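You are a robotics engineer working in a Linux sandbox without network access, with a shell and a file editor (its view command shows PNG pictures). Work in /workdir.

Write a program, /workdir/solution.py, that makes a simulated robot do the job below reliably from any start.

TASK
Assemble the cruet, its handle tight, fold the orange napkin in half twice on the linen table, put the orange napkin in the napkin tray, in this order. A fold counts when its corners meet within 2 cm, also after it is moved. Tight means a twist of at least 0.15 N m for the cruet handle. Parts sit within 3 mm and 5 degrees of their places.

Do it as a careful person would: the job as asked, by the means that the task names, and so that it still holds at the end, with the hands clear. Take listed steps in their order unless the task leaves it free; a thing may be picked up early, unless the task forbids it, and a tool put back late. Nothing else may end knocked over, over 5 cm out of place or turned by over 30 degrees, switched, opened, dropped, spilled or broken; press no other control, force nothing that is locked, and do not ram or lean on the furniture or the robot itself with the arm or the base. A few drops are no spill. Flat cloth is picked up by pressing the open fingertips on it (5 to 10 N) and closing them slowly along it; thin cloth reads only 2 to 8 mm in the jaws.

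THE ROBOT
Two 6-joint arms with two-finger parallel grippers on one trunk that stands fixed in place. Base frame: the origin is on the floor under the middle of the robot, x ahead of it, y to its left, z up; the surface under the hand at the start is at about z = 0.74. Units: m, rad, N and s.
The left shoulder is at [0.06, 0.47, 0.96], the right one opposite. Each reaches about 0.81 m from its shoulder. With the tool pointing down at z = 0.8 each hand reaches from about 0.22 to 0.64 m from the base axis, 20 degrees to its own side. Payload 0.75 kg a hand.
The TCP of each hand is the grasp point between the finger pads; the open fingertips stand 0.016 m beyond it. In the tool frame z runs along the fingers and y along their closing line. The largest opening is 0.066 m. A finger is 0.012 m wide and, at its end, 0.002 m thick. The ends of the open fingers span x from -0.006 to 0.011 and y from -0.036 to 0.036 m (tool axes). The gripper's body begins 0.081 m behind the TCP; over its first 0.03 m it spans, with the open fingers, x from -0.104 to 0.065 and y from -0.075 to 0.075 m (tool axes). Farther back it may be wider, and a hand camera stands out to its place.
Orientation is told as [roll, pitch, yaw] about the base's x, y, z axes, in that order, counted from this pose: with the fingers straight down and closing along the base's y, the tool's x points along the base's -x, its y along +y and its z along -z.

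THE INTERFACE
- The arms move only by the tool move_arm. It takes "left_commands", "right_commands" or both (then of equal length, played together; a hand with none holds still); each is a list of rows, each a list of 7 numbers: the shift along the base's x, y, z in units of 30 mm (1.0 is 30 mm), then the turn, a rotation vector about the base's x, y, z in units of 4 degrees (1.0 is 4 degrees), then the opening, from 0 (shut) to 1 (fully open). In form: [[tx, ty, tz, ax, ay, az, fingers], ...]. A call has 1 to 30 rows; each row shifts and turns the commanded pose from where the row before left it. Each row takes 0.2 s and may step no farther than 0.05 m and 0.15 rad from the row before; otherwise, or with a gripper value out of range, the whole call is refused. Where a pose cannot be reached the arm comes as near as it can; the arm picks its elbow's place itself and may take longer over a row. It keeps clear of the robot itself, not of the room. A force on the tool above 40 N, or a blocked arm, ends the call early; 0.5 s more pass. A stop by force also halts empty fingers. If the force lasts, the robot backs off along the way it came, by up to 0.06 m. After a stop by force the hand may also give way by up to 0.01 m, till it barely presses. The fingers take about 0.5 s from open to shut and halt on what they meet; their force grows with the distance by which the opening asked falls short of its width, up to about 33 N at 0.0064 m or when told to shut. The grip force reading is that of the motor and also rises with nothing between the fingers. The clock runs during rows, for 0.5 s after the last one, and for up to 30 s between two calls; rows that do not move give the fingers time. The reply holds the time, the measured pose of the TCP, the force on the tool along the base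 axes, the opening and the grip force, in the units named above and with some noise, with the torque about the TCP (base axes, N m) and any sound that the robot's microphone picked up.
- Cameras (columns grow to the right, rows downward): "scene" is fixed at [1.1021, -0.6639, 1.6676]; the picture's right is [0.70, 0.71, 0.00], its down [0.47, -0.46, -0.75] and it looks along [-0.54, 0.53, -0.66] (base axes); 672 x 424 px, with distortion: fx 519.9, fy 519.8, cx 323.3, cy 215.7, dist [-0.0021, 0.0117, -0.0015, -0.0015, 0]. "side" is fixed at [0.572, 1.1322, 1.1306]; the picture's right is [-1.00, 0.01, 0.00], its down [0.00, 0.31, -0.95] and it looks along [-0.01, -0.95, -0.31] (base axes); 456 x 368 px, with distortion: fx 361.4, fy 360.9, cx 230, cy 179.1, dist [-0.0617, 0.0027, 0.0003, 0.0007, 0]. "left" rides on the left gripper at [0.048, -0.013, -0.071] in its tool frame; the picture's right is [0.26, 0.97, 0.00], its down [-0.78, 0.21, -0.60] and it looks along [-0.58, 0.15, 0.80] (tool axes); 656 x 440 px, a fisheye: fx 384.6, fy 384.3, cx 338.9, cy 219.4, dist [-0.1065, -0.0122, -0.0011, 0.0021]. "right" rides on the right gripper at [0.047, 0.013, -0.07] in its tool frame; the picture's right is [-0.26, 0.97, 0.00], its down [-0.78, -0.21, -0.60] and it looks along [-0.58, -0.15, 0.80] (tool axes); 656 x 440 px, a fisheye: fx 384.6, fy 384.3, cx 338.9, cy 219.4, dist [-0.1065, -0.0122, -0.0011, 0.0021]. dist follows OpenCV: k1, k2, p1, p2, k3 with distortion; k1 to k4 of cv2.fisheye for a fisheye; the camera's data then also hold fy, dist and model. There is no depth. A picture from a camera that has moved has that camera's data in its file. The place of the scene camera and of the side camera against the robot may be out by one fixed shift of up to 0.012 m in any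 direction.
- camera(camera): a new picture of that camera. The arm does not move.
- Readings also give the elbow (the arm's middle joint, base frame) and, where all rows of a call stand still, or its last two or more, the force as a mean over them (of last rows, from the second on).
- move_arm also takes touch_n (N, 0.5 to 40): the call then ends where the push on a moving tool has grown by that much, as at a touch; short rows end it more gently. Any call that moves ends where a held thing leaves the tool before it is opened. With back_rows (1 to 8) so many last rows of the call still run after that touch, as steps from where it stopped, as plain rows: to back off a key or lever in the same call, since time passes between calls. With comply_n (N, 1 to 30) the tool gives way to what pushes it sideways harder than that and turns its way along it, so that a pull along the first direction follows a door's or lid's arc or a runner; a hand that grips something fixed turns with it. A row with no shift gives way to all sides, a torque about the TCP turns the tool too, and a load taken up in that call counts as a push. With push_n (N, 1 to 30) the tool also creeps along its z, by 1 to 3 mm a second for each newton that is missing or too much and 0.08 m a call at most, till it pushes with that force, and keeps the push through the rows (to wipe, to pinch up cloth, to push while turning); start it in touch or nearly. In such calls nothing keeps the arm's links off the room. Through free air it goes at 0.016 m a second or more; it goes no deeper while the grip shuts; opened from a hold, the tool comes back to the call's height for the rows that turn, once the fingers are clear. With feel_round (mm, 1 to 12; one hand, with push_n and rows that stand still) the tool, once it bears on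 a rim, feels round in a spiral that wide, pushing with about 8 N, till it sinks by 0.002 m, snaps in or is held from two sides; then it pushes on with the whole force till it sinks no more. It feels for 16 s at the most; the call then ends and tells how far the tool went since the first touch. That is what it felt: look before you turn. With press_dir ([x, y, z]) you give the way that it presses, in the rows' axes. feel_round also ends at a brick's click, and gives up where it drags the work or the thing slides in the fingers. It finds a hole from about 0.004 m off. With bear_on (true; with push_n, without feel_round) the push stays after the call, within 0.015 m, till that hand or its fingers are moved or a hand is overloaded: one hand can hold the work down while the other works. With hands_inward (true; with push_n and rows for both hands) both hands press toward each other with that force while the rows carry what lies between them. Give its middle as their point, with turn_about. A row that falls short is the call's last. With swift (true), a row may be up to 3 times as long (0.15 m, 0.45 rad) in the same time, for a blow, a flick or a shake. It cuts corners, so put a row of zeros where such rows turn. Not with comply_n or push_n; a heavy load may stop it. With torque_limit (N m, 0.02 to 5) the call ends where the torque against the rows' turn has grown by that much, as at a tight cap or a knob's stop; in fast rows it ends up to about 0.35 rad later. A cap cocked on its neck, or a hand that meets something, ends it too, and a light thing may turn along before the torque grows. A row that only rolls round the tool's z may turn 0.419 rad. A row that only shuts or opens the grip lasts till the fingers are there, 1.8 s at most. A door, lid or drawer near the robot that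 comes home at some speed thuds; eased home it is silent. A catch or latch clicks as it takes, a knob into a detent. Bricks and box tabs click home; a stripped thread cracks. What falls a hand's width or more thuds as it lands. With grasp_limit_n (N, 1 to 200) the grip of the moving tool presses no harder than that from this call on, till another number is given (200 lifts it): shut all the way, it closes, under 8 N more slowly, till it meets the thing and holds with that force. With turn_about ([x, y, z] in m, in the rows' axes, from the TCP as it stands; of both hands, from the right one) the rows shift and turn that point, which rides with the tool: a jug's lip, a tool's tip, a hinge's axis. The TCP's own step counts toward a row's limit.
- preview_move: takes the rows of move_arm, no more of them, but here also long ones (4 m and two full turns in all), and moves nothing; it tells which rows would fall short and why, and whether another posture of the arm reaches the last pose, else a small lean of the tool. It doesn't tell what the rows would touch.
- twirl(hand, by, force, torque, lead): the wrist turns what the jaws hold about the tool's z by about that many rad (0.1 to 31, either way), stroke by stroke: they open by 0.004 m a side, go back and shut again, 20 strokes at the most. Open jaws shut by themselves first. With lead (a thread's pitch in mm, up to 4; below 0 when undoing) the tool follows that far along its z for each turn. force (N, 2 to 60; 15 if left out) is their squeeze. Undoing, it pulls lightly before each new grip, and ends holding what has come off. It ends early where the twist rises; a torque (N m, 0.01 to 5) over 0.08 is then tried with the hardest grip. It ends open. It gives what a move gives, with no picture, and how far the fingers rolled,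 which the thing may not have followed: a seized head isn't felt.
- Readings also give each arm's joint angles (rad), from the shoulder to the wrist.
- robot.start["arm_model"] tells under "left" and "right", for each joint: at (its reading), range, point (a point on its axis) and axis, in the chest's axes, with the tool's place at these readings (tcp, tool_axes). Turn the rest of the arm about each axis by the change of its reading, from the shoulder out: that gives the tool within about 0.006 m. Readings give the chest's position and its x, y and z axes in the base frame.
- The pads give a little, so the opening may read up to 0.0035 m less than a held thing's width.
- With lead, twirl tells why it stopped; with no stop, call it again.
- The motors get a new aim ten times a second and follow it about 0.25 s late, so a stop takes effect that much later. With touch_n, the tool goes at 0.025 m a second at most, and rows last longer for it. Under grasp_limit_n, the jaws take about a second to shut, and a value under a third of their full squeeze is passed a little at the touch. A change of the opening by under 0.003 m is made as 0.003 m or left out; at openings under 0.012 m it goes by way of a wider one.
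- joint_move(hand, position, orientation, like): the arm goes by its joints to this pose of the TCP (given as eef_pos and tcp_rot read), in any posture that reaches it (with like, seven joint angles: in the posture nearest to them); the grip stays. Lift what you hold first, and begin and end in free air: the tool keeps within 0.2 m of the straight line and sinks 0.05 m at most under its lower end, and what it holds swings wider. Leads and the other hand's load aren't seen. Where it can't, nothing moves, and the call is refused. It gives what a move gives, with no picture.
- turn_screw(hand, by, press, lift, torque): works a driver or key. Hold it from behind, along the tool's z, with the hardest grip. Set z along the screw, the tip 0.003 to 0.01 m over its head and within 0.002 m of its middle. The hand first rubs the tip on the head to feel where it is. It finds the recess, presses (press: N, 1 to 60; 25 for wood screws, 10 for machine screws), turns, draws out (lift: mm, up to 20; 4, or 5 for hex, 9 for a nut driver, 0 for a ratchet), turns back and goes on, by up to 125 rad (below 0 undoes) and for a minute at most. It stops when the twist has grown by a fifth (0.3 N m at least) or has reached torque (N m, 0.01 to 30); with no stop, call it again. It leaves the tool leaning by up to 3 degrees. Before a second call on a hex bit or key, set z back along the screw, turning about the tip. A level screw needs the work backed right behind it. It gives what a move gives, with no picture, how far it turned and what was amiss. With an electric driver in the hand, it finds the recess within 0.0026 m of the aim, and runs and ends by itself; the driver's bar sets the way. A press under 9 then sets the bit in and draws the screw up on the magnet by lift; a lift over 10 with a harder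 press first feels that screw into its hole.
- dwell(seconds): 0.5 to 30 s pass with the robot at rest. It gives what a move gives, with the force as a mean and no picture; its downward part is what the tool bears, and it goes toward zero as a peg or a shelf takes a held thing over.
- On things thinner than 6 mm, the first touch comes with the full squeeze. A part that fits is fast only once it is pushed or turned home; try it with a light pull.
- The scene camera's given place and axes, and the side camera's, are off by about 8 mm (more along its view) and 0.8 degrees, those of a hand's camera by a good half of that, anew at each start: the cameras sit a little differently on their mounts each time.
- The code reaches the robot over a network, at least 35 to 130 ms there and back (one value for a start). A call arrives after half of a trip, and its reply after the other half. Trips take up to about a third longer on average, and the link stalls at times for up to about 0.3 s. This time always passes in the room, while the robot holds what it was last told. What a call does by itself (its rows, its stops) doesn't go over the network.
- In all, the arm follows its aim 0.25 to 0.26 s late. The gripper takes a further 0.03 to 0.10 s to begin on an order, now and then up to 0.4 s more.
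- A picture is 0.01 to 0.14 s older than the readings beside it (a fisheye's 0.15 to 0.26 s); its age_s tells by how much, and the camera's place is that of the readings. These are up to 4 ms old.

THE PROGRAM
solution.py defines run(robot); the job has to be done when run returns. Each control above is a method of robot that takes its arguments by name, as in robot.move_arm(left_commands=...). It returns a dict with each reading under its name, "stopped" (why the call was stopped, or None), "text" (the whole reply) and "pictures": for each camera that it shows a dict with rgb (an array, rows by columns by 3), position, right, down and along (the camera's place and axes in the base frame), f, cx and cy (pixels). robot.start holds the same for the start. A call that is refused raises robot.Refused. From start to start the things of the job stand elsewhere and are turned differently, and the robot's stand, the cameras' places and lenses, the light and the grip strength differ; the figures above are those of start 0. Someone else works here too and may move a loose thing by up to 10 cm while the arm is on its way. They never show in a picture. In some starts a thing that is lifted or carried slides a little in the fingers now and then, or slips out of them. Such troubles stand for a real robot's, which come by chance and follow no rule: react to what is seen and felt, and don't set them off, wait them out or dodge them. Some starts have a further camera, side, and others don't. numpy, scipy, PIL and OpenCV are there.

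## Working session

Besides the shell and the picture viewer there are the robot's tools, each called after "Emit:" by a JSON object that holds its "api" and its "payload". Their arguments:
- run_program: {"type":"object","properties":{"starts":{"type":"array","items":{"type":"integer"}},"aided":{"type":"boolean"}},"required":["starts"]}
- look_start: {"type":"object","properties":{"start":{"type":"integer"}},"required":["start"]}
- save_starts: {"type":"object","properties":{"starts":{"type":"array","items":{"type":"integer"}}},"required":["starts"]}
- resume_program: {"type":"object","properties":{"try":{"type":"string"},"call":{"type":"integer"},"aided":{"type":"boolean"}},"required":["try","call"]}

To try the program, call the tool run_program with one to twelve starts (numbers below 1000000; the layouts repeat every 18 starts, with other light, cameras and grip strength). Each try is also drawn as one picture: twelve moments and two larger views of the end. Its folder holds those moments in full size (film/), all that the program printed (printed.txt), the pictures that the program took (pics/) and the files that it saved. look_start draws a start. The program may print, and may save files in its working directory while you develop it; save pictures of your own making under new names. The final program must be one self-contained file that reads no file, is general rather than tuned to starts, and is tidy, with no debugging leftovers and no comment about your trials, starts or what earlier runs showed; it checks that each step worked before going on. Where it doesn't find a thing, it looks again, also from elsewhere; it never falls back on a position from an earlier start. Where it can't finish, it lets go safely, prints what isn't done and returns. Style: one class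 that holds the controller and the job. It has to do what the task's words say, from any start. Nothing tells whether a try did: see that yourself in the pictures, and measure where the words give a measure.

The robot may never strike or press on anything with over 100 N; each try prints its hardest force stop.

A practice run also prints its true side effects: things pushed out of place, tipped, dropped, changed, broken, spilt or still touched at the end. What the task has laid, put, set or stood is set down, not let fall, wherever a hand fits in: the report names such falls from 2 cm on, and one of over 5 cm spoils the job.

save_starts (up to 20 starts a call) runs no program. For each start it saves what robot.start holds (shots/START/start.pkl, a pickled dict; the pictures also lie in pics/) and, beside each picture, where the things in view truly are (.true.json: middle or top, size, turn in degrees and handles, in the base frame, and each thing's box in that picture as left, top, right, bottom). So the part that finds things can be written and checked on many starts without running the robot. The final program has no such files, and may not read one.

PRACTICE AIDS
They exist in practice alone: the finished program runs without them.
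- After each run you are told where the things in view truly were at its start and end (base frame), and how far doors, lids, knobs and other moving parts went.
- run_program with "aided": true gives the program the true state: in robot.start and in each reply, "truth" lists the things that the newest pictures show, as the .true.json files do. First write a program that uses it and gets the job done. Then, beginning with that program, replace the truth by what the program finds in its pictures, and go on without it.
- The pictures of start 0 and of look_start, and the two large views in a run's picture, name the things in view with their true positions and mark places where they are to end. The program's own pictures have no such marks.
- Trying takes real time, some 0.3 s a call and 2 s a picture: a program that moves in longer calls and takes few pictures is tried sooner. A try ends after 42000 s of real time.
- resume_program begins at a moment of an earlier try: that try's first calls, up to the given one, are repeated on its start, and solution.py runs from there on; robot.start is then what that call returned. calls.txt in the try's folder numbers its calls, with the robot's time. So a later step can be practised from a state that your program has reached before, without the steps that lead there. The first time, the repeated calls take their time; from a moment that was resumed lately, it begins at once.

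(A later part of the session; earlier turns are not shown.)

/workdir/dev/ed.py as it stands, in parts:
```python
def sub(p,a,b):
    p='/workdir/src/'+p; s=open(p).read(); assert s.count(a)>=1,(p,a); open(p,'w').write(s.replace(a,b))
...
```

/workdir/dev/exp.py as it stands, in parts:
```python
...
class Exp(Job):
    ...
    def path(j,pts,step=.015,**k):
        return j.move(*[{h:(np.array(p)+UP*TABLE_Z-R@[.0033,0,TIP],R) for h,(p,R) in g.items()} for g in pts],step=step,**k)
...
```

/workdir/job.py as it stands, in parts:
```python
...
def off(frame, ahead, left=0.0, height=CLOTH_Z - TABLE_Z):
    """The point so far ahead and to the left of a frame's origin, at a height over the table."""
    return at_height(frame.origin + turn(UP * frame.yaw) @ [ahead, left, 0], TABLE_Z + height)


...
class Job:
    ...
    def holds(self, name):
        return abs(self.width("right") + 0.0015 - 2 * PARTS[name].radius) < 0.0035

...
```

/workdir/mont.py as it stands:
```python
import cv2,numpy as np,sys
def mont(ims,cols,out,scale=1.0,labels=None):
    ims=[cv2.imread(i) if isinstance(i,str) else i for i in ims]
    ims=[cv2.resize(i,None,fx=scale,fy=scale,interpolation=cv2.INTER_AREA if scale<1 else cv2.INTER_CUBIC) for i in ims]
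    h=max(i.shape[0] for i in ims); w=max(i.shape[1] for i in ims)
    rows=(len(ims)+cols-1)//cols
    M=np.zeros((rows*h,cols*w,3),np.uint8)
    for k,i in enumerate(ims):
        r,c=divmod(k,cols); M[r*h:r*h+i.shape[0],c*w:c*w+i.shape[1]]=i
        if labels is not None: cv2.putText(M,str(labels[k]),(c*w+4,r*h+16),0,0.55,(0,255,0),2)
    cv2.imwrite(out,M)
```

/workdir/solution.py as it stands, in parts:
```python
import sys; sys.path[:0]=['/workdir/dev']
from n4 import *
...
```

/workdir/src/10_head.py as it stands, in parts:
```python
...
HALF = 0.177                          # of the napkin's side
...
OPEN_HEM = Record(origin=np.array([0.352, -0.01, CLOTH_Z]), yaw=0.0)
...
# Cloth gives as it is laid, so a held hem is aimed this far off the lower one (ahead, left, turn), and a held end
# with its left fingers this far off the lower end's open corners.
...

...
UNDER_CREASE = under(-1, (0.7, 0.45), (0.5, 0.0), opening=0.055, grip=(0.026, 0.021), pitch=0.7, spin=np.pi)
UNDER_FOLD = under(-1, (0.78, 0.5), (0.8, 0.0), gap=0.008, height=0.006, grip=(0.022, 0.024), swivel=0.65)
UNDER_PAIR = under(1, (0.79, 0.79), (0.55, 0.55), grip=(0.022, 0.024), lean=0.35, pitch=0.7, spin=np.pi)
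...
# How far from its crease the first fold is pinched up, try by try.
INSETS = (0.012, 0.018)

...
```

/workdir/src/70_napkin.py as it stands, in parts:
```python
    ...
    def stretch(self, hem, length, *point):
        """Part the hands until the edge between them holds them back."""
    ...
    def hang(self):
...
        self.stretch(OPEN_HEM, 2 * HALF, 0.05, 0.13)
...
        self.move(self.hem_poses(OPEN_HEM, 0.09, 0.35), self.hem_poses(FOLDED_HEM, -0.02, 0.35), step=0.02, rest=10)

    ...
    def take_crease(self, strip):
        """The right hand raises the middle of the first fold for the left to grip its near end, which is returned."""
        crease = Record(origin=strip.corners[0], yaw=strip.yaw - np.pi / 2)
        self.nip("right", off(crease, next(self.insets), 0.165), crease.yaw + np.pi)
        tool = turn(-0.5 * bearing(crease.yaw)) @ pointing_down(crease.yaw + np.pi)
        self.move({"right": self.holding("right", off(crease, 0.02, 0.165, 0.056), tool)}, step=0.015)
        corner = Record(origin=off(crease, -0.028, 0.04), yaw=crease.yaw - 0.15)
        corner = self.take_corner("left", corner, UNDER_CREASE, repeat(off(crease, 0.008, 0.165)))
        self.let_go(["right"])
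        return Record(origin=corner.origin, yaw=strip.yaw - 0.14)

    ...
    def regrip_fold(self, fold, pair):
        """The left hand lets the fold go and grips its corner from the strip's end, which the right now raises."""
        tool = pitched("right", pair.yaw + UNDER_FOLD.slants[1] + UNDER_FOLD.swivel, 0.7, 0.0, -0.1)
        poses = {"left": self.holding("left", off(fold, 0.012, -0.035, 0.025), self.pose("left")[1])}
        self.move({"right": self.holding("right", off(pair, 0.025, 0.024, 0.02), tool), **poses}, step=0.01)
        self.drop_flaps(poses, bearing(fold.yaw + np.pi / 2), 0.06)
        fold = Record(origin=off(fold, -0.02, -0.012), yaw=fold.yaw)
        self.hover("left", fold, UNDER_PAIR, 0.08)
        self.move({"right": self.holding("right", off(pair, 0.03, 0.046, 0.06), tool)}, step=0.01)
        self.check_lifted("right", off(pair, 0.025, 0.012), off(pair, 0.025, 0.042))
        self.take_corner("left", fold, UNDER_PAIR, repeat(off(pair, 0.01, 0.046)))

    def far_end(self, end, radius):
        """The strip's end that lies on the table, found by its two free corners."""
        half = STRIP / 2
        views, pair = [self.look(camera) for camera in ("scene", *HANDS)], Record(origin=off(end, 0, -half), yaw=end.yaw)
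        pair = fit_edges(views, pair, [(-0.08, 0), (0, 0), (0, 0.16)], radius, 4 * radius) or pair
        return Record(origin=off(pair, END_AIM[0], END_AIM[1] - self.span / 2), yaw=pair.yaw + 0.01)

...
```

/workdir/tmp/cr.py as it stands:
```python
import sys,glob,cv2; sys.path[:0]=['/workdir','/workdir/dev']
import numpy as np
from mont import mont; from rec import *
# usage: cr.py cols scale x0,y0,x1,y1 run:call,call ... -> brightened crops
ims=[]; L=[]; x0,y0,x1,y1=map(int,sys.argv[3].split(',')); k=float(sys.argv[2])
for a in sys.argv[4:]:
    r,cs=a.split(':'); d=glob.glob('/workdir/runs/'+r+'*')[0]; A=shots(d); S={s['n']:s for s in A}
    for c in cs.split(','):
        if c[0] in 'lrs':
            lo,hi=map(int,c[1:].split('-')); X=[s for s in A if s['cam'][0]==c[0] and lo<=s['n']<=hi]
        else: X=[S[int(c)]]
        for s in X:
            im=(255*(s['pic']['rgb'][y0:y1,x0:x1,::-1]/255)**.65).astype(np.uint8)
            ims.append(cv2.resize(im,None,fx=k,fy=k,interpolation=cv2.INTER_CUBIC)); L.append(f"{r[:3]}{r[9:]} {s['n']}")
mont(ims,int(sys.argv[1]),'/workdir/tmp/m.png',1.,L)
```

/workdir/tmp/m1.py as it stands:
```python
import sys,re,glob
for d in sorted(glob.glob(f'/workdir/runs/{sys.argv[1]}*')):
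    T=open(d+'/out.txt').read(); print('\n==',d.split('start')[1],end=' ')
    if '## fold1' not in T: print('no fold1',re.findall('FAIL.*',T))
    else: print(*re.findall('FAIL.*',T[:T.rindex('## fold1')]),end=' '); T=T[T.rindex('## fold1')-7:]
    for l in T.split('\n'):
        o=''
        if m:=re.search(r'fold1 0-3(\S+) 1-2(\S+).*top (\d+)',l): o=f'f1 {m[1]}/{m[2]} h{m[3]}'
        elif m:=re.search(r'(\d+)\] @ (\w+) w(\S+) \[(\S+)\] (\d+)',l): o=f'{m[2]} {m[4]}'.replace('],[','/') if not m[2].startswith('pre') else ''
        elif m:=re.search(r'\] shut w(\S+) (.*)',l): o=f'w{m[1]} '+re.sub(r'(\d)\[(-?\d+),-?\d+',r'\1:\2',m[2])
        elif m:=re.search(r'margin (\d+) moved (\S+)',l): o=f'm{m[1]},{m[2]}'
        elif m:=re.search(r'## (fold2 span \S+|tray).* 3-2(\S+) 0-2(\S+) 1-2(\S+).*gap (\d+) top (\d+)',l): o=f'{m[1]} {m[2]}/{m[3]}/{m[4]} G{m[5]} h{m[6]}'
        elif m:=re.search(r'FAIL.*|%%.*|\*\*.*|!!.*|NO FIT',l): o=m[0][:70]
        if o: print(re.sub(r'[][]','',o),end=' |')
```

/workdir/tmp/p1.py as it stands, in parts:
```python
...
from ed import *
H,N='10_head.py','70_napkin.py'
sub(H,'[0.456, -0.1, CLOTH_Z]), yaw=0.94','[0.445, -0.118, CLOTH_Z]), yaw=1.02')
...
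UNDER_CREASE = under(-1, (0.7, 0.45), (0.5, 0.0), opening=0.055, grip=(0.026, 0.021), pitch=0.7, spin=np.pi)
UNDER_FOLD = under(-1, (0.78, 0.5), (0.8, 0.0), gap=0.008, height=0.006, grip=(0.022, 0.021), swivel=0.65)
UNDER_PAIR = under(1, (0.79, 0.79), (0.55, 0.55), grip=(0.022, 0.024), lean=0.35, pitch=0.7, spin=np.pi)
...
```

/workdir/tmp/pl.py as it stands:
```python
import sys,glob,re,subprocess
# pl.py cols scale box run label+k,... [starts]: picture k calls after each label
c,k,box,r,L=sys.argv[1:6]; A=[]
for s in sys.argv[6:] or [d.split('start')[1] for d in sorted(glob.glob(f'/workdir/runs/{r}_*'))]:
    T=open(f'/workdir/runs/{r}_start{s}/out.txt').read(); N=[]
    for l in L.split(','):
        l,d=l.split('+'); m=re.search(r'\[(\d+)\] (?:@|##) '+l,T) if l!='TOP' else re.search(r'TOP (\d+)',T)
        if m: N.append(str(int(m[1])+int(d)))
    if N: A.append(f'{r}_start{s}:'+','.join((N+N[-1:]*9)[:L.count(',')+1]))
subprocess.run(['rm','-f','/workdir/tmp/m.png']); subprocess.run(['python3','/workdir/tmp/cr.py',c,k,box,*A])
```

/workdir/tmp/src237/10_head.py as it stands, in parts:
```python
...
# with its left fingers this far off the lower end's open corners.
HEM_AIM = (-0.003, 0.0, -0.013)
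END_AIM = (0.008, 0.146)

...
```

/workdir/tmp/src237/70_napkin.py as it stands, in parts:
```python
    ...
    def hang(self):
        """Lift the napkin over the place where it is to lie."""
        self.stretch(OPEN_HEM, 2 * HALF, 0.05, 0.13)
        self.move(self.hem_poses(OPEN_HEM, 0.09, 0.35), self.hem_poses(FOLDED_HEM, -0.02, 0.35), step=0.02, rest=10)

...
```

```bash
cd /workdir; python3 - <<'E'
import sys; sys.path[:0]=['/workdir/dev']
from ed import *
H,N='10_head.py','70_napkin.py'
sub(H,'HEM_AIM = (-0.003, 0.0, -0.013)','HEM_AIM = (-0.003, -0.007, 0.008)')
sub(H,'END_AIM = (0.008, 0.146)','END_AIM = (0.008, 0.142)')
sub(H,'grip=(0.022, 0.021), swivel','grip=(0.022, 0.024), swivel')
sub(N,'off(pair, 0.025, 0.021, 0.02)','off(pair, 0.025, 0.024, 0.02)'); sub(N,'0.03, 0.044, 0.06','0.03, 0.046, 0.06'); sub(N,'off(pair, 0.01, 0.044)','off(pair, 0.01, 0.046)')
sub(N,'''        """Lift the napkin over the place where it is to lie."""
        self.stretch(OPEN_HEM, 2 * HALF, 0.05, 0.13)
''','''        """Lift the napkin over the place where it is to lie; the taut hem tells how far from its corner the left holds."""
        self.stretch(OPEN_HEM, 2 * HALF, 0.05, 0.13)
        self.grips["left"].margin = 2 * HALF + 0.01 - self.span - self.grips["right"].margin
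''')
E
./build.sh
cat solution.py
```

```text
import sys; sys.path[:0]=['/workdir/dev']
from n4 import *
class Y(N4):
    def assemble_cruet(j): pass
    def second_fold(j): super().second_fold(); j.top_view()
def run(robot): Y(robot).run()
```

Emit:
{"api": "run_program", "payload": {"starts": [68,80,81,92,93,94], "aided": true}}

```text
start 68: the program ran to its end; ended at 345 s after 259 calls; force stops 0; side effects: none; picture: runs/239_start68/film.png
truly, at the start (base frame, m): salt pot middle [0.355, -0.272, 0.775], turned -90.0 degrees; pepper pot middle [0.355, -0.342, 0.775], turned -90.0 degrees; oregano pot middle [0.433, -0.45, 0.775], turned -90.0 degrees; mustard pot middle [0.352, -0.418, 0.775], turned -90.0 degrees; cruet column middle [0.5, -0.45, 0.771], turned -90.0 degrees; cruet handle middle [0.55, -0.42, 0.764], turned -90.0 degrees; orange napkin middle [0.408, -0.038, 0.741], its own corners [[0.241, 0.151, 0.741], [0.223, -0.205, 0.741], [0.574, -0.222, 0.741], [0.592, 0.124, 0.741]], 98% lying open; linen table top [0.545, -0.02, 0.74], turned -90.0 degrees; napkin tray top [0.445, 0.32, 0.745], turned -90.0 degrees; cruet tray middle [0.445, -0.36, 0.746], turned -90.0 degrees; cruet stand middle [0.489, -0.324, 0.783], turned -90.0 degrees; napkin tray middle [0.445, 0.32, 0.755], turned -90.0 degrees
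truly, at the end (base frame, m): salt pot middle [0.355, -0.272, 0.775], turned -90.0 degrees; pepper pot middle [0.355, -0.342, 0.775], turned -90.0 degrees; oregano pot middle [0.433, -0.45, 0.775], turned -90.0 degrees; mustard pot middle [0.352, -0.418, 0.775], turned -90.0 degrees; cruet column middle [0.5, -0.45, 0.771], turned -90.0 degrees; cruet handle middle [0.55, -0.42, 0.764], turned -90.0 degrees; orange napkin middle [0.445, 0.315, 0.748], its own corners [[0.523, 0.225, 0.748], [0.53, 0.233, 0.746], [0.525, 0.226, 0.746], [0.519, 0.224, 0.749]], 26% lying open; linen table top [0.545, -0.02, 0.74], turned -90.0 degrees; napkin tray top [0.445, 0.32, 0.745], turned -90.0 degrees; napkin tray middle [0.445, 0.32, 0.755], turned -90.0 degrees; cruet tray middle [0.445, -0.36, 0.746], turned -90.0 degrees; cruet stand middle [0.489, -0.324, 0.783], turned -90.0 degrees

start 80: the program ran to its end; ended at 355 s after 246 calls; force stops 0; side effects: none; picture: runs/239_start80/film.png
truly, at the start (base frame, m): salt pot middle [0.355, -0.272, 0.775], turned -90.0 degrees; pepper pot middle [0.355, -0.342, 0.775], turned -90.0 degrees; oregano pot middle [0.433, -0.45, 0.775], turned -90.0 degrees; mustard pot middle [0.352, -0.418, 0.775], turned -90.0 degrees; cruet column middle [0.5, -0.45, 0.771], turned -90.0 degrees; cruet handle middle [0.55, -0.42, 0.764], turned -90.0 degrees; orange napkin middle [0.472, -0.046, 0.741], its own corners [[0.296, 0.134, 0.741], [0.296, -0.222, 0.741], [0.647, -0.221, 0.741], [0.647, 0.125, 0.741]], 97% lying open; linen table top [0.545, -0.02, 0.74], turned -90.0 degrees; napkin tray top [0.445, 0.32, 0.745], turned -90.0 degrees; cruet tray middle [0.445, -0.36, 0.746], turned -90.0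 degrees; cruet stand middle [0.489, -0.324, 0.783], turned -90.0 degrees; napkin tray middle [0.445, 0.32, 0.755], turned -90.0 degrees
truly, at the end (base frame, m): salt pot middle [0.355, -0.272, 0.775], turned -90.0 degrees; pepper pot middle [0.355, -0.342, 0.775], turned -90.0 degrees; oregano pot middle [0.433, -0.45, 0.775], turned -90.0 degrees; mustard pot middle [0.352, -0.418, 0.775], turned -90.0 degrees; cruet column middle [0.5, -0.45, 0.771], turned -90.0 degrees; cruet handle middle [0.55, -0.42, 0.764], turned -90.0 degrees; orange napkin middle [0.449, 0.322, 0.749], its own corners [[0.528, 0.235, 0.747], [0.535, 0.25, 0.747], [0.534, 0.236, 0.746], [0.527, 0.229, 0.747]], 26% lying open; linen table top [0.545, -0.02, 0.74], turned -90.0 degrees; napkin tray top [0.445, 0.32, 0.745], turned -90.0 degrees; napkin tray middle [0.445, 0.32, 0.755], turned -90.0 degrees; cruet tray middle [0.445, -0.36, 0.746], turned -90.0 degrees; cruet stand middle [0.489, -0.324, 0.783], turned -90.0 degrees

start 81: the program ran to its end; ended at 336 s after 250 calls; force stops 0; side effects: none; picture: runs/239_start81/film.png
truly, at the start (base frame, m): salt pot middle [0.355, -0.272, 0.775], turned -90.0 degrees; pepper pot middle [0.355, -0.342, 0.775], turned -90.0 degrees; oregano pot middle [0.433, -0.45, 0.775], turned -90.0 degrees; mustard pot middle [0.352, -0.418, 0.775], turned -90.0 degrees; cruet column middle [0.5, -0.45, 0.771], turned -90.0 degrees; cruet handle middle [0.55, -0.42, 0.764], turned -90.0 degrees; orange napkin middle [0.502, -0.036, 0.741], its own corners [[0.314, 0.132, 0.741], [0.338, -0.223, 0.741], [0.688, -0.2, 0.741], [0.666, 0.146, 0.741]], 97% lying open; linen table top [0.545, -0.02, 0.74],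 turned -90.0 degrees; napkin tray top [0.445, 0.32, 0.745], turned -90.0 degrees; cruet stand middle [0.489, -0.324, 0.783], turned -90.0 degrees; cruet tray middle [0.445, -0.36, 0.746], turned -90.0 degrees; napkin tray middle [0.445, 0.32, 0.755], turned -90.0 degrees
truly, at the end (base frame, m): salt pot middle [0.355, -0.272, 0.775], turned -90.0 degrees; pepper pot middle [0.355, -0.342, 0.775], turned -90.0 degrees; oregano pot middle [0.433, -0.45, 0.775], turned -90.0 degrees; mustard pot middle [0.352, -0.418, 0.775], turned -90.0 degrees; cruet column middle [0.5, -0.45, 0.771], turned -90.0 degrees; cruet handle middle [0.55, -0.42, 0.764], turned -90.0 degrees; orange napkin middle [0.442, 0.327, 0.748], its own corners [[0.506, 0.23, 0.746], [0.526, 0.249, 0.747], [0.524, 0.235, 0.746], [0.508, 0.228, 0.747]], 26% lying open; linen table top [0.545, -0.02, 0.74], turned -90.0 degrees; napkin tray top [0.445, 0.32, 0.745], turned -90.0 degrees; napkin tray middle [0.445, 0.32, 0.755], turned -90.0 degrees; cruet tray middle [0.445, -0.36, 0.746], turned -90.0 degrees; cruet stand middle [0.489, -0.324, 0.783], turned -90.0 degrees

start 92: the program ran to its end; ended at 343 s after 250 calls; force stops 0; side effects: none; picture: runs/239_start92/film.png
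truly, at the start (base frame, m): salt pot middle [0.355, -0.272, 0.775], turned -90.0 degrees; pepper pot middle [0.355, -0.342, 0.775], turned -90.0 degrees; oregano pot middle [0.433, -0.45, 0.775], turned -90.0 degrees; mustard pot middle [0.352, -0.418, 0.775], turned -90.0 degrees; cruet column middle [0.5, -0.45, 0.771], turned -90.0 degrees; cruet handle middle [0.55, -0.42, 0.764], turned -90.0 degrees; orange napkin middle [0.46, -0.042, 0.741], its own corners [[0.285, 0.139, 0.741], [0.283, -0.217, 0.741], [0.634, -0.218, 0.741], [0.637, 0.128, 0.741]], 97% lying open; linen table top [0.545, -0.02, 0.74], turned -90.0 degrees; napkin tray top [0.445, 0.32, 0.745], turned -90.0 degrees; cruet stand middle [0.489, -0.324, 0.783], turned -90.0 degrees; cruet tray middle [0.445, -0.36, 0.746], turned -90.0 degrees; napkin tray middle [0.445, 0.32, 0.755], turned -90.0 degrees
truly, at the end (base frame, m): salt pot middle [0.355, -0.272, 0.775], turned -90.0 degrees; pepper pot middle [0.355, -0.342, 0.775], turned -90.0 degrees; oregano pot middle [0.433, -0.45, 0.775], turned -90.0 degrees; mustard pot middle [0.352, -0.418, 0.775], turned -90.0 degrees; cruet column middle [0.5, -0.45, 0.771], turned -90.0 degrees; cruet handle middle [0.55, -0.42, 0.764], turned -90.0 degrees; orange napkin middle [0.43, 0.34, 0.749], its own corners [[0.51, 0.253, 0.747], [0.512, 0.27, 0.747], [0.515, 0.257, 0.746], [0.514, 0.25, 0.748]], 26% lying open; linen table top [0.545, -0.02, 0.74], turned -90.0 degrees; napkin tray top [0.445, 0.32, 0.745], turned -90.0 degrees; napkin tray middle [0.445, 0.32, 0.755], turned -90.0 degrees; cruet tray middle [0.445, -0.36, 0.746], turned -90.0 degrees; cruet stand middle [0.489, -0.324, 0.783], turned -90.0 degrees

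start 93: the program ran to its end; ended at 343 s after 243 calls; force stops 0; side effects: none; picture: runs/239_start93/film.png
truly, at the start (base frame, m): salt pot middle [0.355, -0.272, 0.775], turned -90.0 degrees; pepper pot middle [0.355, -0.342, 0.775], turned -90.0 degrees; oregano pot middle [0.433, -0.45, 0.775], turned -90.0 degrees; mustard pot middle [0.352, -0.418, 0.775], turned -90.0 degrees; cruet column middle [0.5, -0.45, 0.771], turned -90.0 degrees; cruet handle middle [0.55, -0.42, 0.764], turned -90.0 degrees; orange napkin middle [0.42, -0.032, 0.741], its own corners [[0.253, 0.156, 0.741], [0.235, -0.2, 0.741], [0.586, -0.216, 0.741], [0.603, 0.131, 0.741]], 98% lying open; linen table top [0.545, -0.02, 0.74], turned -90.0 degrees; napkin tray top [0.445, 0.32, 0.745], turned -90.0 degrees; cruet tray middle [0.445, -0.36, 0.746], turned -90.0 degrees; cruet stand middle [0.489, -0.324, 0.783], turned -90.0 degrees; napkin tray middle [0.445, 0.32, 0.755], turned -90.0 degrees
truly, at the end (base frame, m): salt pot middle [0.355, -0.272, 0.775], turned -90.0 degrees; pepper pot middle [0.355, -0.342, 0.775], turned -90.0 degrees; oregano pot middle [0.433, -0.45, 0.775], turned -90.0 degrees; mustard pot middle [0.352, -0.418, 0.775], turned -90.0 degrees; cruet column middle [0.5, -0.45, 0.771], turned -90.0 degrees; cruet handle middle [0.55, -0.42, 0.764], turned -90.0 degrees; orange napkin middle [0.442, 0.322, 0.748], its own corners [[0.525, 0.23, 0.746], [0.53, 0.247, 0.746], [0.528, 0.242, 0.746], [0.52, 0.229, 0.747]], 27% lying open; linen table top [0.545, -0.02, 0.74], turned -90.0 degrees; napkin tray top [0.445, 0.32, 0.745], turned -90.0 degrees; napkin tray middle [0.445, 0.32, 0.755], turned -90.0 degrees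; cruet tray middle [0.445, -0.36, 0.746], turned -90.0 degrees; cruet stand middle [0.489, -0.324, 0.783], turned -90.0 degrees

start 94: the program ran to its end; ended at 413 s after 307 calls; force stops 0; side effects: none; picture: runs/239_start94/film.png
truly, at the start (base frame, m): salt pot middle [0.355, -0.272, 0.775], turned -90.0 degrees; pepper pot middle [0.355, -0.342, 0.775], turned -90.0 degrees; oregano pot middle [0.433, -0.45, 0.775], turned -90.0 degrees; mustard pot middle [0.352, -0.418, 0.775], turned -90.0 degrees; cruet column middle [0.5, -0.45, 0.771], turned -90.0 degrees; cruet handle middle [0.55, -0.42, 0.764], turned -90.0 degrees; orange napkin middle [0.414, -0.021, 0.741], its own corners [[0.21, 0.126, 0.741], [0.27, -0.225, 0.741], [0.616, -0.164, 0.741], [0.558, 0.178, 0.741]], 98% lying open; linen table top [0.545, -0.02, 0.74], turned -90.0 degrees; napkin tray top [0.445, 0.32, 0.745], turned -90.0 degrees; cruet stand middle [0.489, -0.324, 0.783], turned -90.0 degrees; cruet tray middle [0.445, -0.36, 0.746], turned -90.0 degrees; napkin tray middle [0.445, 0.32, 0.755], turned -90.0 degrees
truly, at the end (base frame, m): salt pot middle [0.355, -0.272, 0.775], turned -90.0 degrees; pepper pot middle [0.355, -0.342, 0.775], turned -90.0 degrees; oregano pot middle [0.433, -0.45, 0.775], turned -90.0 degrees; mustard pot middle [0.352, -0.418, 0.775], turned -90.0 degrees; cruet column middle [0.5, -0.45, 0.771], turned -90.0 degrees; cruet handle middle [0.55, -0.42, 0.764], turned -90.0 degrees; orange napkin middle [0.447, 0.32, 0.748], its own corners [[0.526, 0.231, 0.748], [0.533, 0.243, 0.747], [0.53, 0.23, 0.746], [0.527, 0.242, 0.749]], 26% lying open; linen table top [0.545, -0.02, 0.74], turned -90.0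 degrees; napkin tray top [0.445, 0.32, 0.745], turned -90.0 degrees; napkin tray middle [0.445, 0.32, 0.755], turned -90.0 degrees; cruet tray middle [0.445, -0.36, 0.746], turned -90.0 degrees; cruet stand middle [0.489, -0.324, 0.783], turned -90.0 degrees
```

```bash
cd /workdir; python3 tmp/m1.py 239; python3 tmp/pl.py 6 0.4 0,0,656,440 239 prer+1,prer+3,TOP+0
```

```text
== 68 FAIL anew [[49,178,39],[48,-179,37],[2,-178,1],[2,177,1]] f1 -4,-6/2,-3 h8 |flat -2,0,1/-8,4,1 |w405,24 r  |m22,0 |w18,24 l  |%% K 42,26 |free 9,30,1/4,34,1 |m22,0 |w18,18 r 0:-6,-33 3:-8,-31 |m26,0 |w21,18 l  |fold2 span 0.129 -2,-10/-1,-13/1,4 G17 h19 |w660,87 r  |m26,-38 |w27,87 l  |tray -6,-2/-2,-1/5,7 G15 h26 |
== 80  f1 -3,-7/9,-3 h12 |flat 4,-6,1/-3,-3,1 |w397,16 r  |m25,0 |w23,16 l  |%% K 36,20 |free 9,29,2/-1,23,1 |m19,0 |w21,22 r 0:-5,-24 3:0,-32 |m29,0 |w24,21 l  |fold2 span 0.132 -7,-10/-9,-5/-2,12 G23 h25 |w655,73 r  |m29,2 |w26,29 l  |tray -7,-7/-6,-1/1,14 G22 h32 |
== 81  f1 -6,-9/9,-5 h13 |flat 1,-7,1/-8,-1,1 |w401,17 r  |m24,0 |w20,15 l  |%% K 31,16 |free 7,21,1/-3,25,1 |m25,0 |w20,19 r 0:6,-31 3:-2,-33 |m28,0 |w24,19 l  |fold2 span 0.127 -10,-10/-14,-13/-3,12 G27 h25 |w656,95 r  |m28,-30 |w32,94 l  |tray -16,-7/-18,-5/2,14 G28 h27 |
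== 92  f1 -4,-6/7,-3 h12 |flat 0,-9,1/-6,-6,1 |w396,16 r  |m25,0 |w20,16 l  |%% K 34,18 |free 6,22,2/-2,18,1 |m21,0 |w20,20 r 0:-2,-30 3:-1,-38 |m29,0 |w24,20 l  |fold2 span 0.130 4,-3/-3,-6/-4,8 G14 h25 |w660,36 r  |m29,-27 |w28,32 l  |tray -1,-7/-5,-4/-3,13 G20 h28 |
== 93  f1 -5,-5/0,-1 h5 |flat 0,1,1/-6,6,1 |w394,78 r  |m24,0 |w20,24 l  |%% K 38,25 |free 5,34,1/0,35,1 |m24,0 |w20,17 r 0:-8,-32 3:-7,-32 |m26,0 |w24,17 l  |fold2 span 0.132 -2,-15/-2,-16/1,3 G19 h17 |w660,27 r  |m26,-21 |w24,27 l  |tray -8,-13/-3,-12/2,5 G21 h19 |
== 94 FAIL anew [[31,177,33],[39,-177,38],[1,-175,1],[3,179,1]] f1 -7,-5/4,-1 h14 |flat -4,0,1/-9,7,1 |** 140 stopped in row 6 (right hand): the held thing left the tool;  |w398,20 r  |m11,0 |w0,20 l  |m24,11 |w0,20 l  |FAIL set_down a corner of the napkin could not be gripped |flat -4,0,1/-9,11,1 |w0,17 r  |m21,35 |w0,17 l  |m26,0 |w82,17 l  |%% K -15,-33 |free -7,-17,1/-10,-15,1 |m23,0 |w20,20 r 0:5,-36 3:-4,-30 |** 229 out of reach, approached as far as the arm can: row 8 (row 8: |m22,0 |w24,20 l  |fold2 span 0.117 -5,12/-5,2/0,12 G13 h26 |w660,85 r  |m22,-28 |w27,82 l  |tray -3,12/-4,1/3,13 G14 h34 |
```

View /workdir/tmp/m.png

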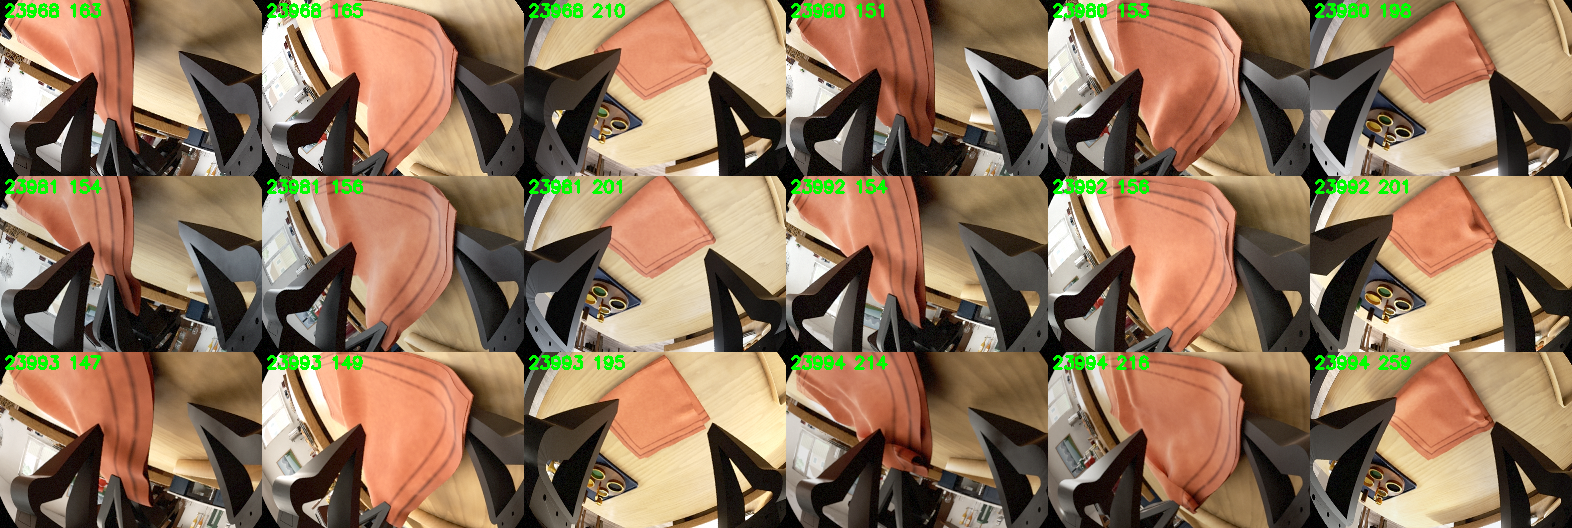

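```bash
cd /workdir
sed -n '/@ flat/,/@ free/p' runs/239_start94/out.txt | cut -c1-200; python3 tmp/cr.py 5 0.48 0,0,656,440 239_start94:l141-162,l185-205 238_start92:l150-166 239_start93:l130-140
```

```text
[133] @ flat w[398,401] [[-4,0,1],[-9,7,1]] 14
[136] unmoved 0.009 0.87
  ** [140] stopped in row 6 (right hand): the held thing left the tool; the commanded pose is now the measured one
[142] shut w[398,20] r 
[146] fit 0.77 moved [-16,8] -100 true
[147] @ preK
[150] margin 11 moved 0 tip [27,19,7]
[151] shut w[0,20] l 
[155] fit 0.76 moved [-2,12] 0 true
[156] @ preK
[161] margin 24 moved 11 tip [27,20,7]
[162] shut w[0,20] l 
[164] FAIL set_down a corner of the napkin could not be gripped
[174] found [[456,88],[340,-34],[602,-232],[696,-82]] size [335,206] yaw -0.67 fill 0.81 err [4,2]
[175] @ flat w[0,554] [[-4,0,1],[-9,11,1]] 43
[178] unmoved 0.012 0.79
[182] shut w[0,17] r 
[186] fit 0.87 moved [35,-30] 0 true
[187] @ preK
[194] margin 21 moved 35 tip [27,21,9]
[195] shut w[0,17] l 
[199] fit 0.97 moved [22,2] 100 true
[200] @ preK
[203] margin 26 moved 0 tip [27,21,6]
[204] shut w[82,17] l 
%% K [-15,-33]
[208] @ free w[82,598] [[-7,-17,1],[-10,-15,1]] 39
```

View /workdir/tmp/m.png

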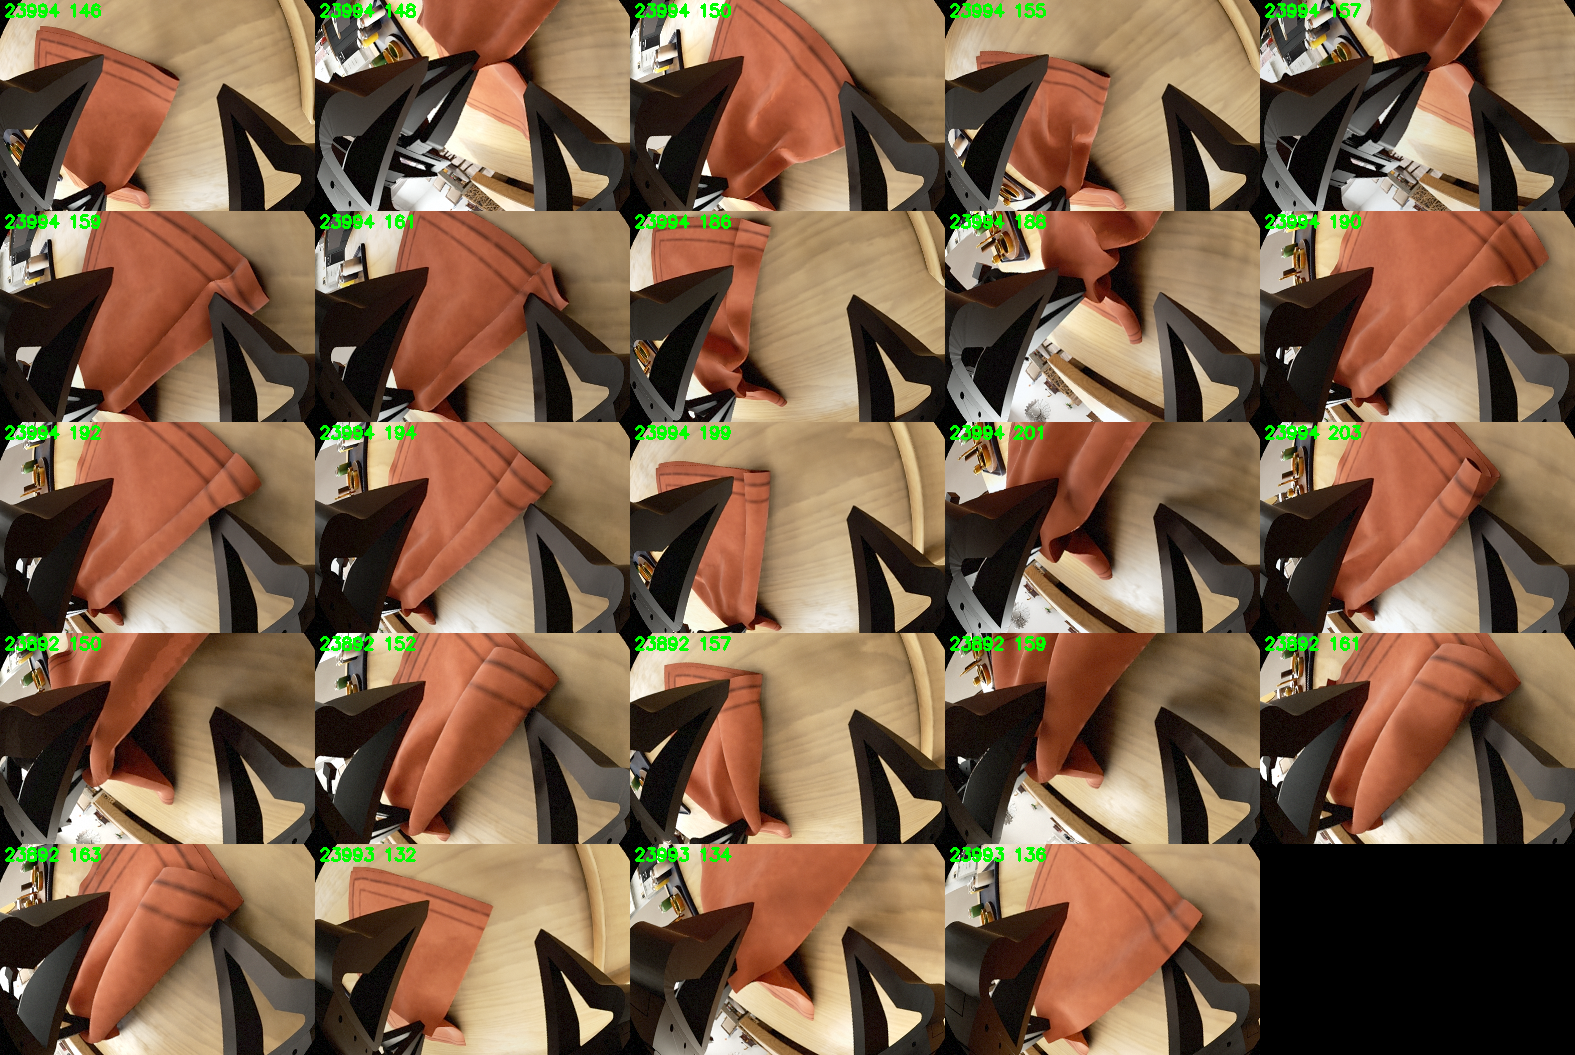

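```bash
cd /workdir; cat > tmp/r2.py <<'E'
import sys,re,glob,numpy as np
R=[]; AIM={239:(8,142)}
for d in sorted(glob.glob('/workdir/runs/2[0-9][0-9]_*')):
    try: T=open(d+'/out.txt').read()
    except: continue
    n=int(d[14:17])
    if '## fold2' not in T or n<208 or 230<n<238: continue
    T=T[:T.index('\n',T.index('## fold2'))]
    M=re.findall(r'margin (\d+) moved (\S+)',T)[-2:]
    D=re.findall(r'drop \S+ r 0\[(-?\d+),-?\d+,(-?\d+)\] 3\[(-?\d+),-?\d+,(-?\d+)\] at\[(-?\d+),(-?\d+),\d+\] l  at\[(-?\d+),(-?\d+)\S+ \[\[(-?\d+),(-?\d+),\d+\],\[(-?\d+),(-?\d+)',T)
    f=re.search(r'fold2 span 0.(\d+) 3-2\[(-?\d+),(-?\d+)\] 0-2\[(-?\d+),(-?\d+)\] 1-2\[(-?\d+),(-?\d+)',T)
    if not(D and len(M)==2): continue
    r=[float(x) for x in (n>237,*AIM.get(n,(8,146)),*M[0],*M[1],*D[-1],*f.groups())]
    if np.hypot(r[-6]-r[-4],r[-5]-r[-3])<16 and abs(r[-6])<25: R.append(r)
R=np.array(R,float); N='new ax ay mr vr ml vl x0 z0 x3 z3 RX RY LX LY e1x e1y e2x e2y span X3 Y3 X0 Y0 X1 Y1'.split(); V=dict(zip(N,R.T)); print(len(R))
V['Y']=(V['Y3']+V['Y0'])/2-V['ay']+146; V['X']=(V['X3']+V['X0'])/2-V['ax']+8
print(*[f'{n} {V[n].mean():.1f}±{V[n].std():.1f}' for n in N],sep='; ')
def reg(y,*xs):
    Y=eval(y,dict(V)); X=np.array([eval(x,dict(V)) for x in xs]).T; X=X-X.mean(0); c=np.linalg.lstsq(X,Y-Y.mean(),rcond=None)[0]
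    print(y,f'{Y.mean():.1f} sd {Y.std():.1f} -> {(Y-X@c).std():.1f}',dict(zip(xs,c.round(2).tolist())))
for a in sys.argv[1:]: reg(*a.split())
E
python3 tmp/r2.py 'Y new' 'Y span new' 'Y span mr ml new' 'Y span mr ml vr vl new' 'Y RY z0+z3 x0+x3 e2y' 'X new' 'X span mr ml new' 'X RX z0+z3 x0+x3 e2x' 'X X1 Y1 span' 'Y X1 Y1 span'
```

```text
24
new 0.4±0.5; ax 8.0±0.0; ay 145.0±1.7; mr 23.2±3.4; vr 2.7±4.3; ml 26.7±2.0; vl -2.4±3.8; x0 -2.7±10.1; z0 -27.4±5.4; x3 -0.1±6.7; z3 -28.4±5.1; RX -18.1±1.2; RY 20.9±8.2; LX -18.4±1.7; LY 139.7±2.7; e1x 2.9±6.6; e1y 4.6±5.2; e2x 6.6±5.1; e2y 4.0±3.5; span 125.5±6.9; X3 -0.5±4.2; Y3 -1.6±7.6; X0 3.0±6.7; Y0 -0.5±8.2; X1 -3.2±3.1; Y1 -0.1±6.0
Y -0.1 sd 6.9 -> 6.8 {'new': -2.18}
Y -0.1 sd 6.9 -> 6.0 {'span': -0.49, 'new': -0.47}
Y -0.1 sd 6.9 -> 5.4 {'span': -0.68, 'mr': -1.03, 'ml': -0.91, 'new': -2.35}
Y -0.1 sd 6.9 -> 5.1 {'span': -0.8, 'mr': -0.71, 'ml': -0.45, 'vr': 0.37, 'vl': -0.37, 'new': 1.77}
Y -0.1 sd 6.9 -> 3.4 {'RY': 0.83, 'z0+z3': 0.31, 'x0+x3': -0.29, 'e2y': -1.21}
X 1.2 sd 5.1 -> 4.8 {'new': -3.6}
X 1.2 sd 5.1 -> 4.8 {'span': -0.09, 'mr': -0.07, 'ml': 0.13, 'new': -3.51}
X 1.2 sd 5.1 -> 3.1 {'RX': 1.16, 'z0+z3': -0.26, 'x0+x3': -0.17, 'e2x': -1.04}
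X 1.2 sd 5.1 -> 3.4 {'X1': -0.47, 'Y1': -0.55, 'span': 0.09}
Y -0.1 sd 6.9 -> 5.6 {'X1': -0.8, 'Y1': 0.18, 'span': -0.37}
```

```bash
cd /workdir; python3 - <<'E'
import sys; sys.path[:0]=['/workdir/dev']
from ed import *
H,N='10_head.py','70_napkin.py'
sub(H,'HEM_AIM = (-0.003, -0.007, 0.008)','HEM_AIM = (-0.003, -0.005, 0.0)')
sub(H,'END_AIM = (0.008, 0.142)','END_AIM = (0.011, 0.084)')
sub(H,"# with its left fingers this far off","# with its middle this far off")
sub(H,'INSETS = (0.012, 0.018)','INSETS = (0.008, 0.012, 0.005)')
sub(N,'off(pair, END_AIM[0], END_AIM[1] - self.span / 2)','off(pair, *END_AIM)')
sub(N,'off(crease, 0.02, 0.165, 0.056)','off(crease, 0.016, 0.165, 0.06)'); sub(N,'repeat(off(crease, 0.008, 0.165))','repeat(off(crease, 0.008, 0.165))')
E
./build.sh
```

```text
(no output)
```

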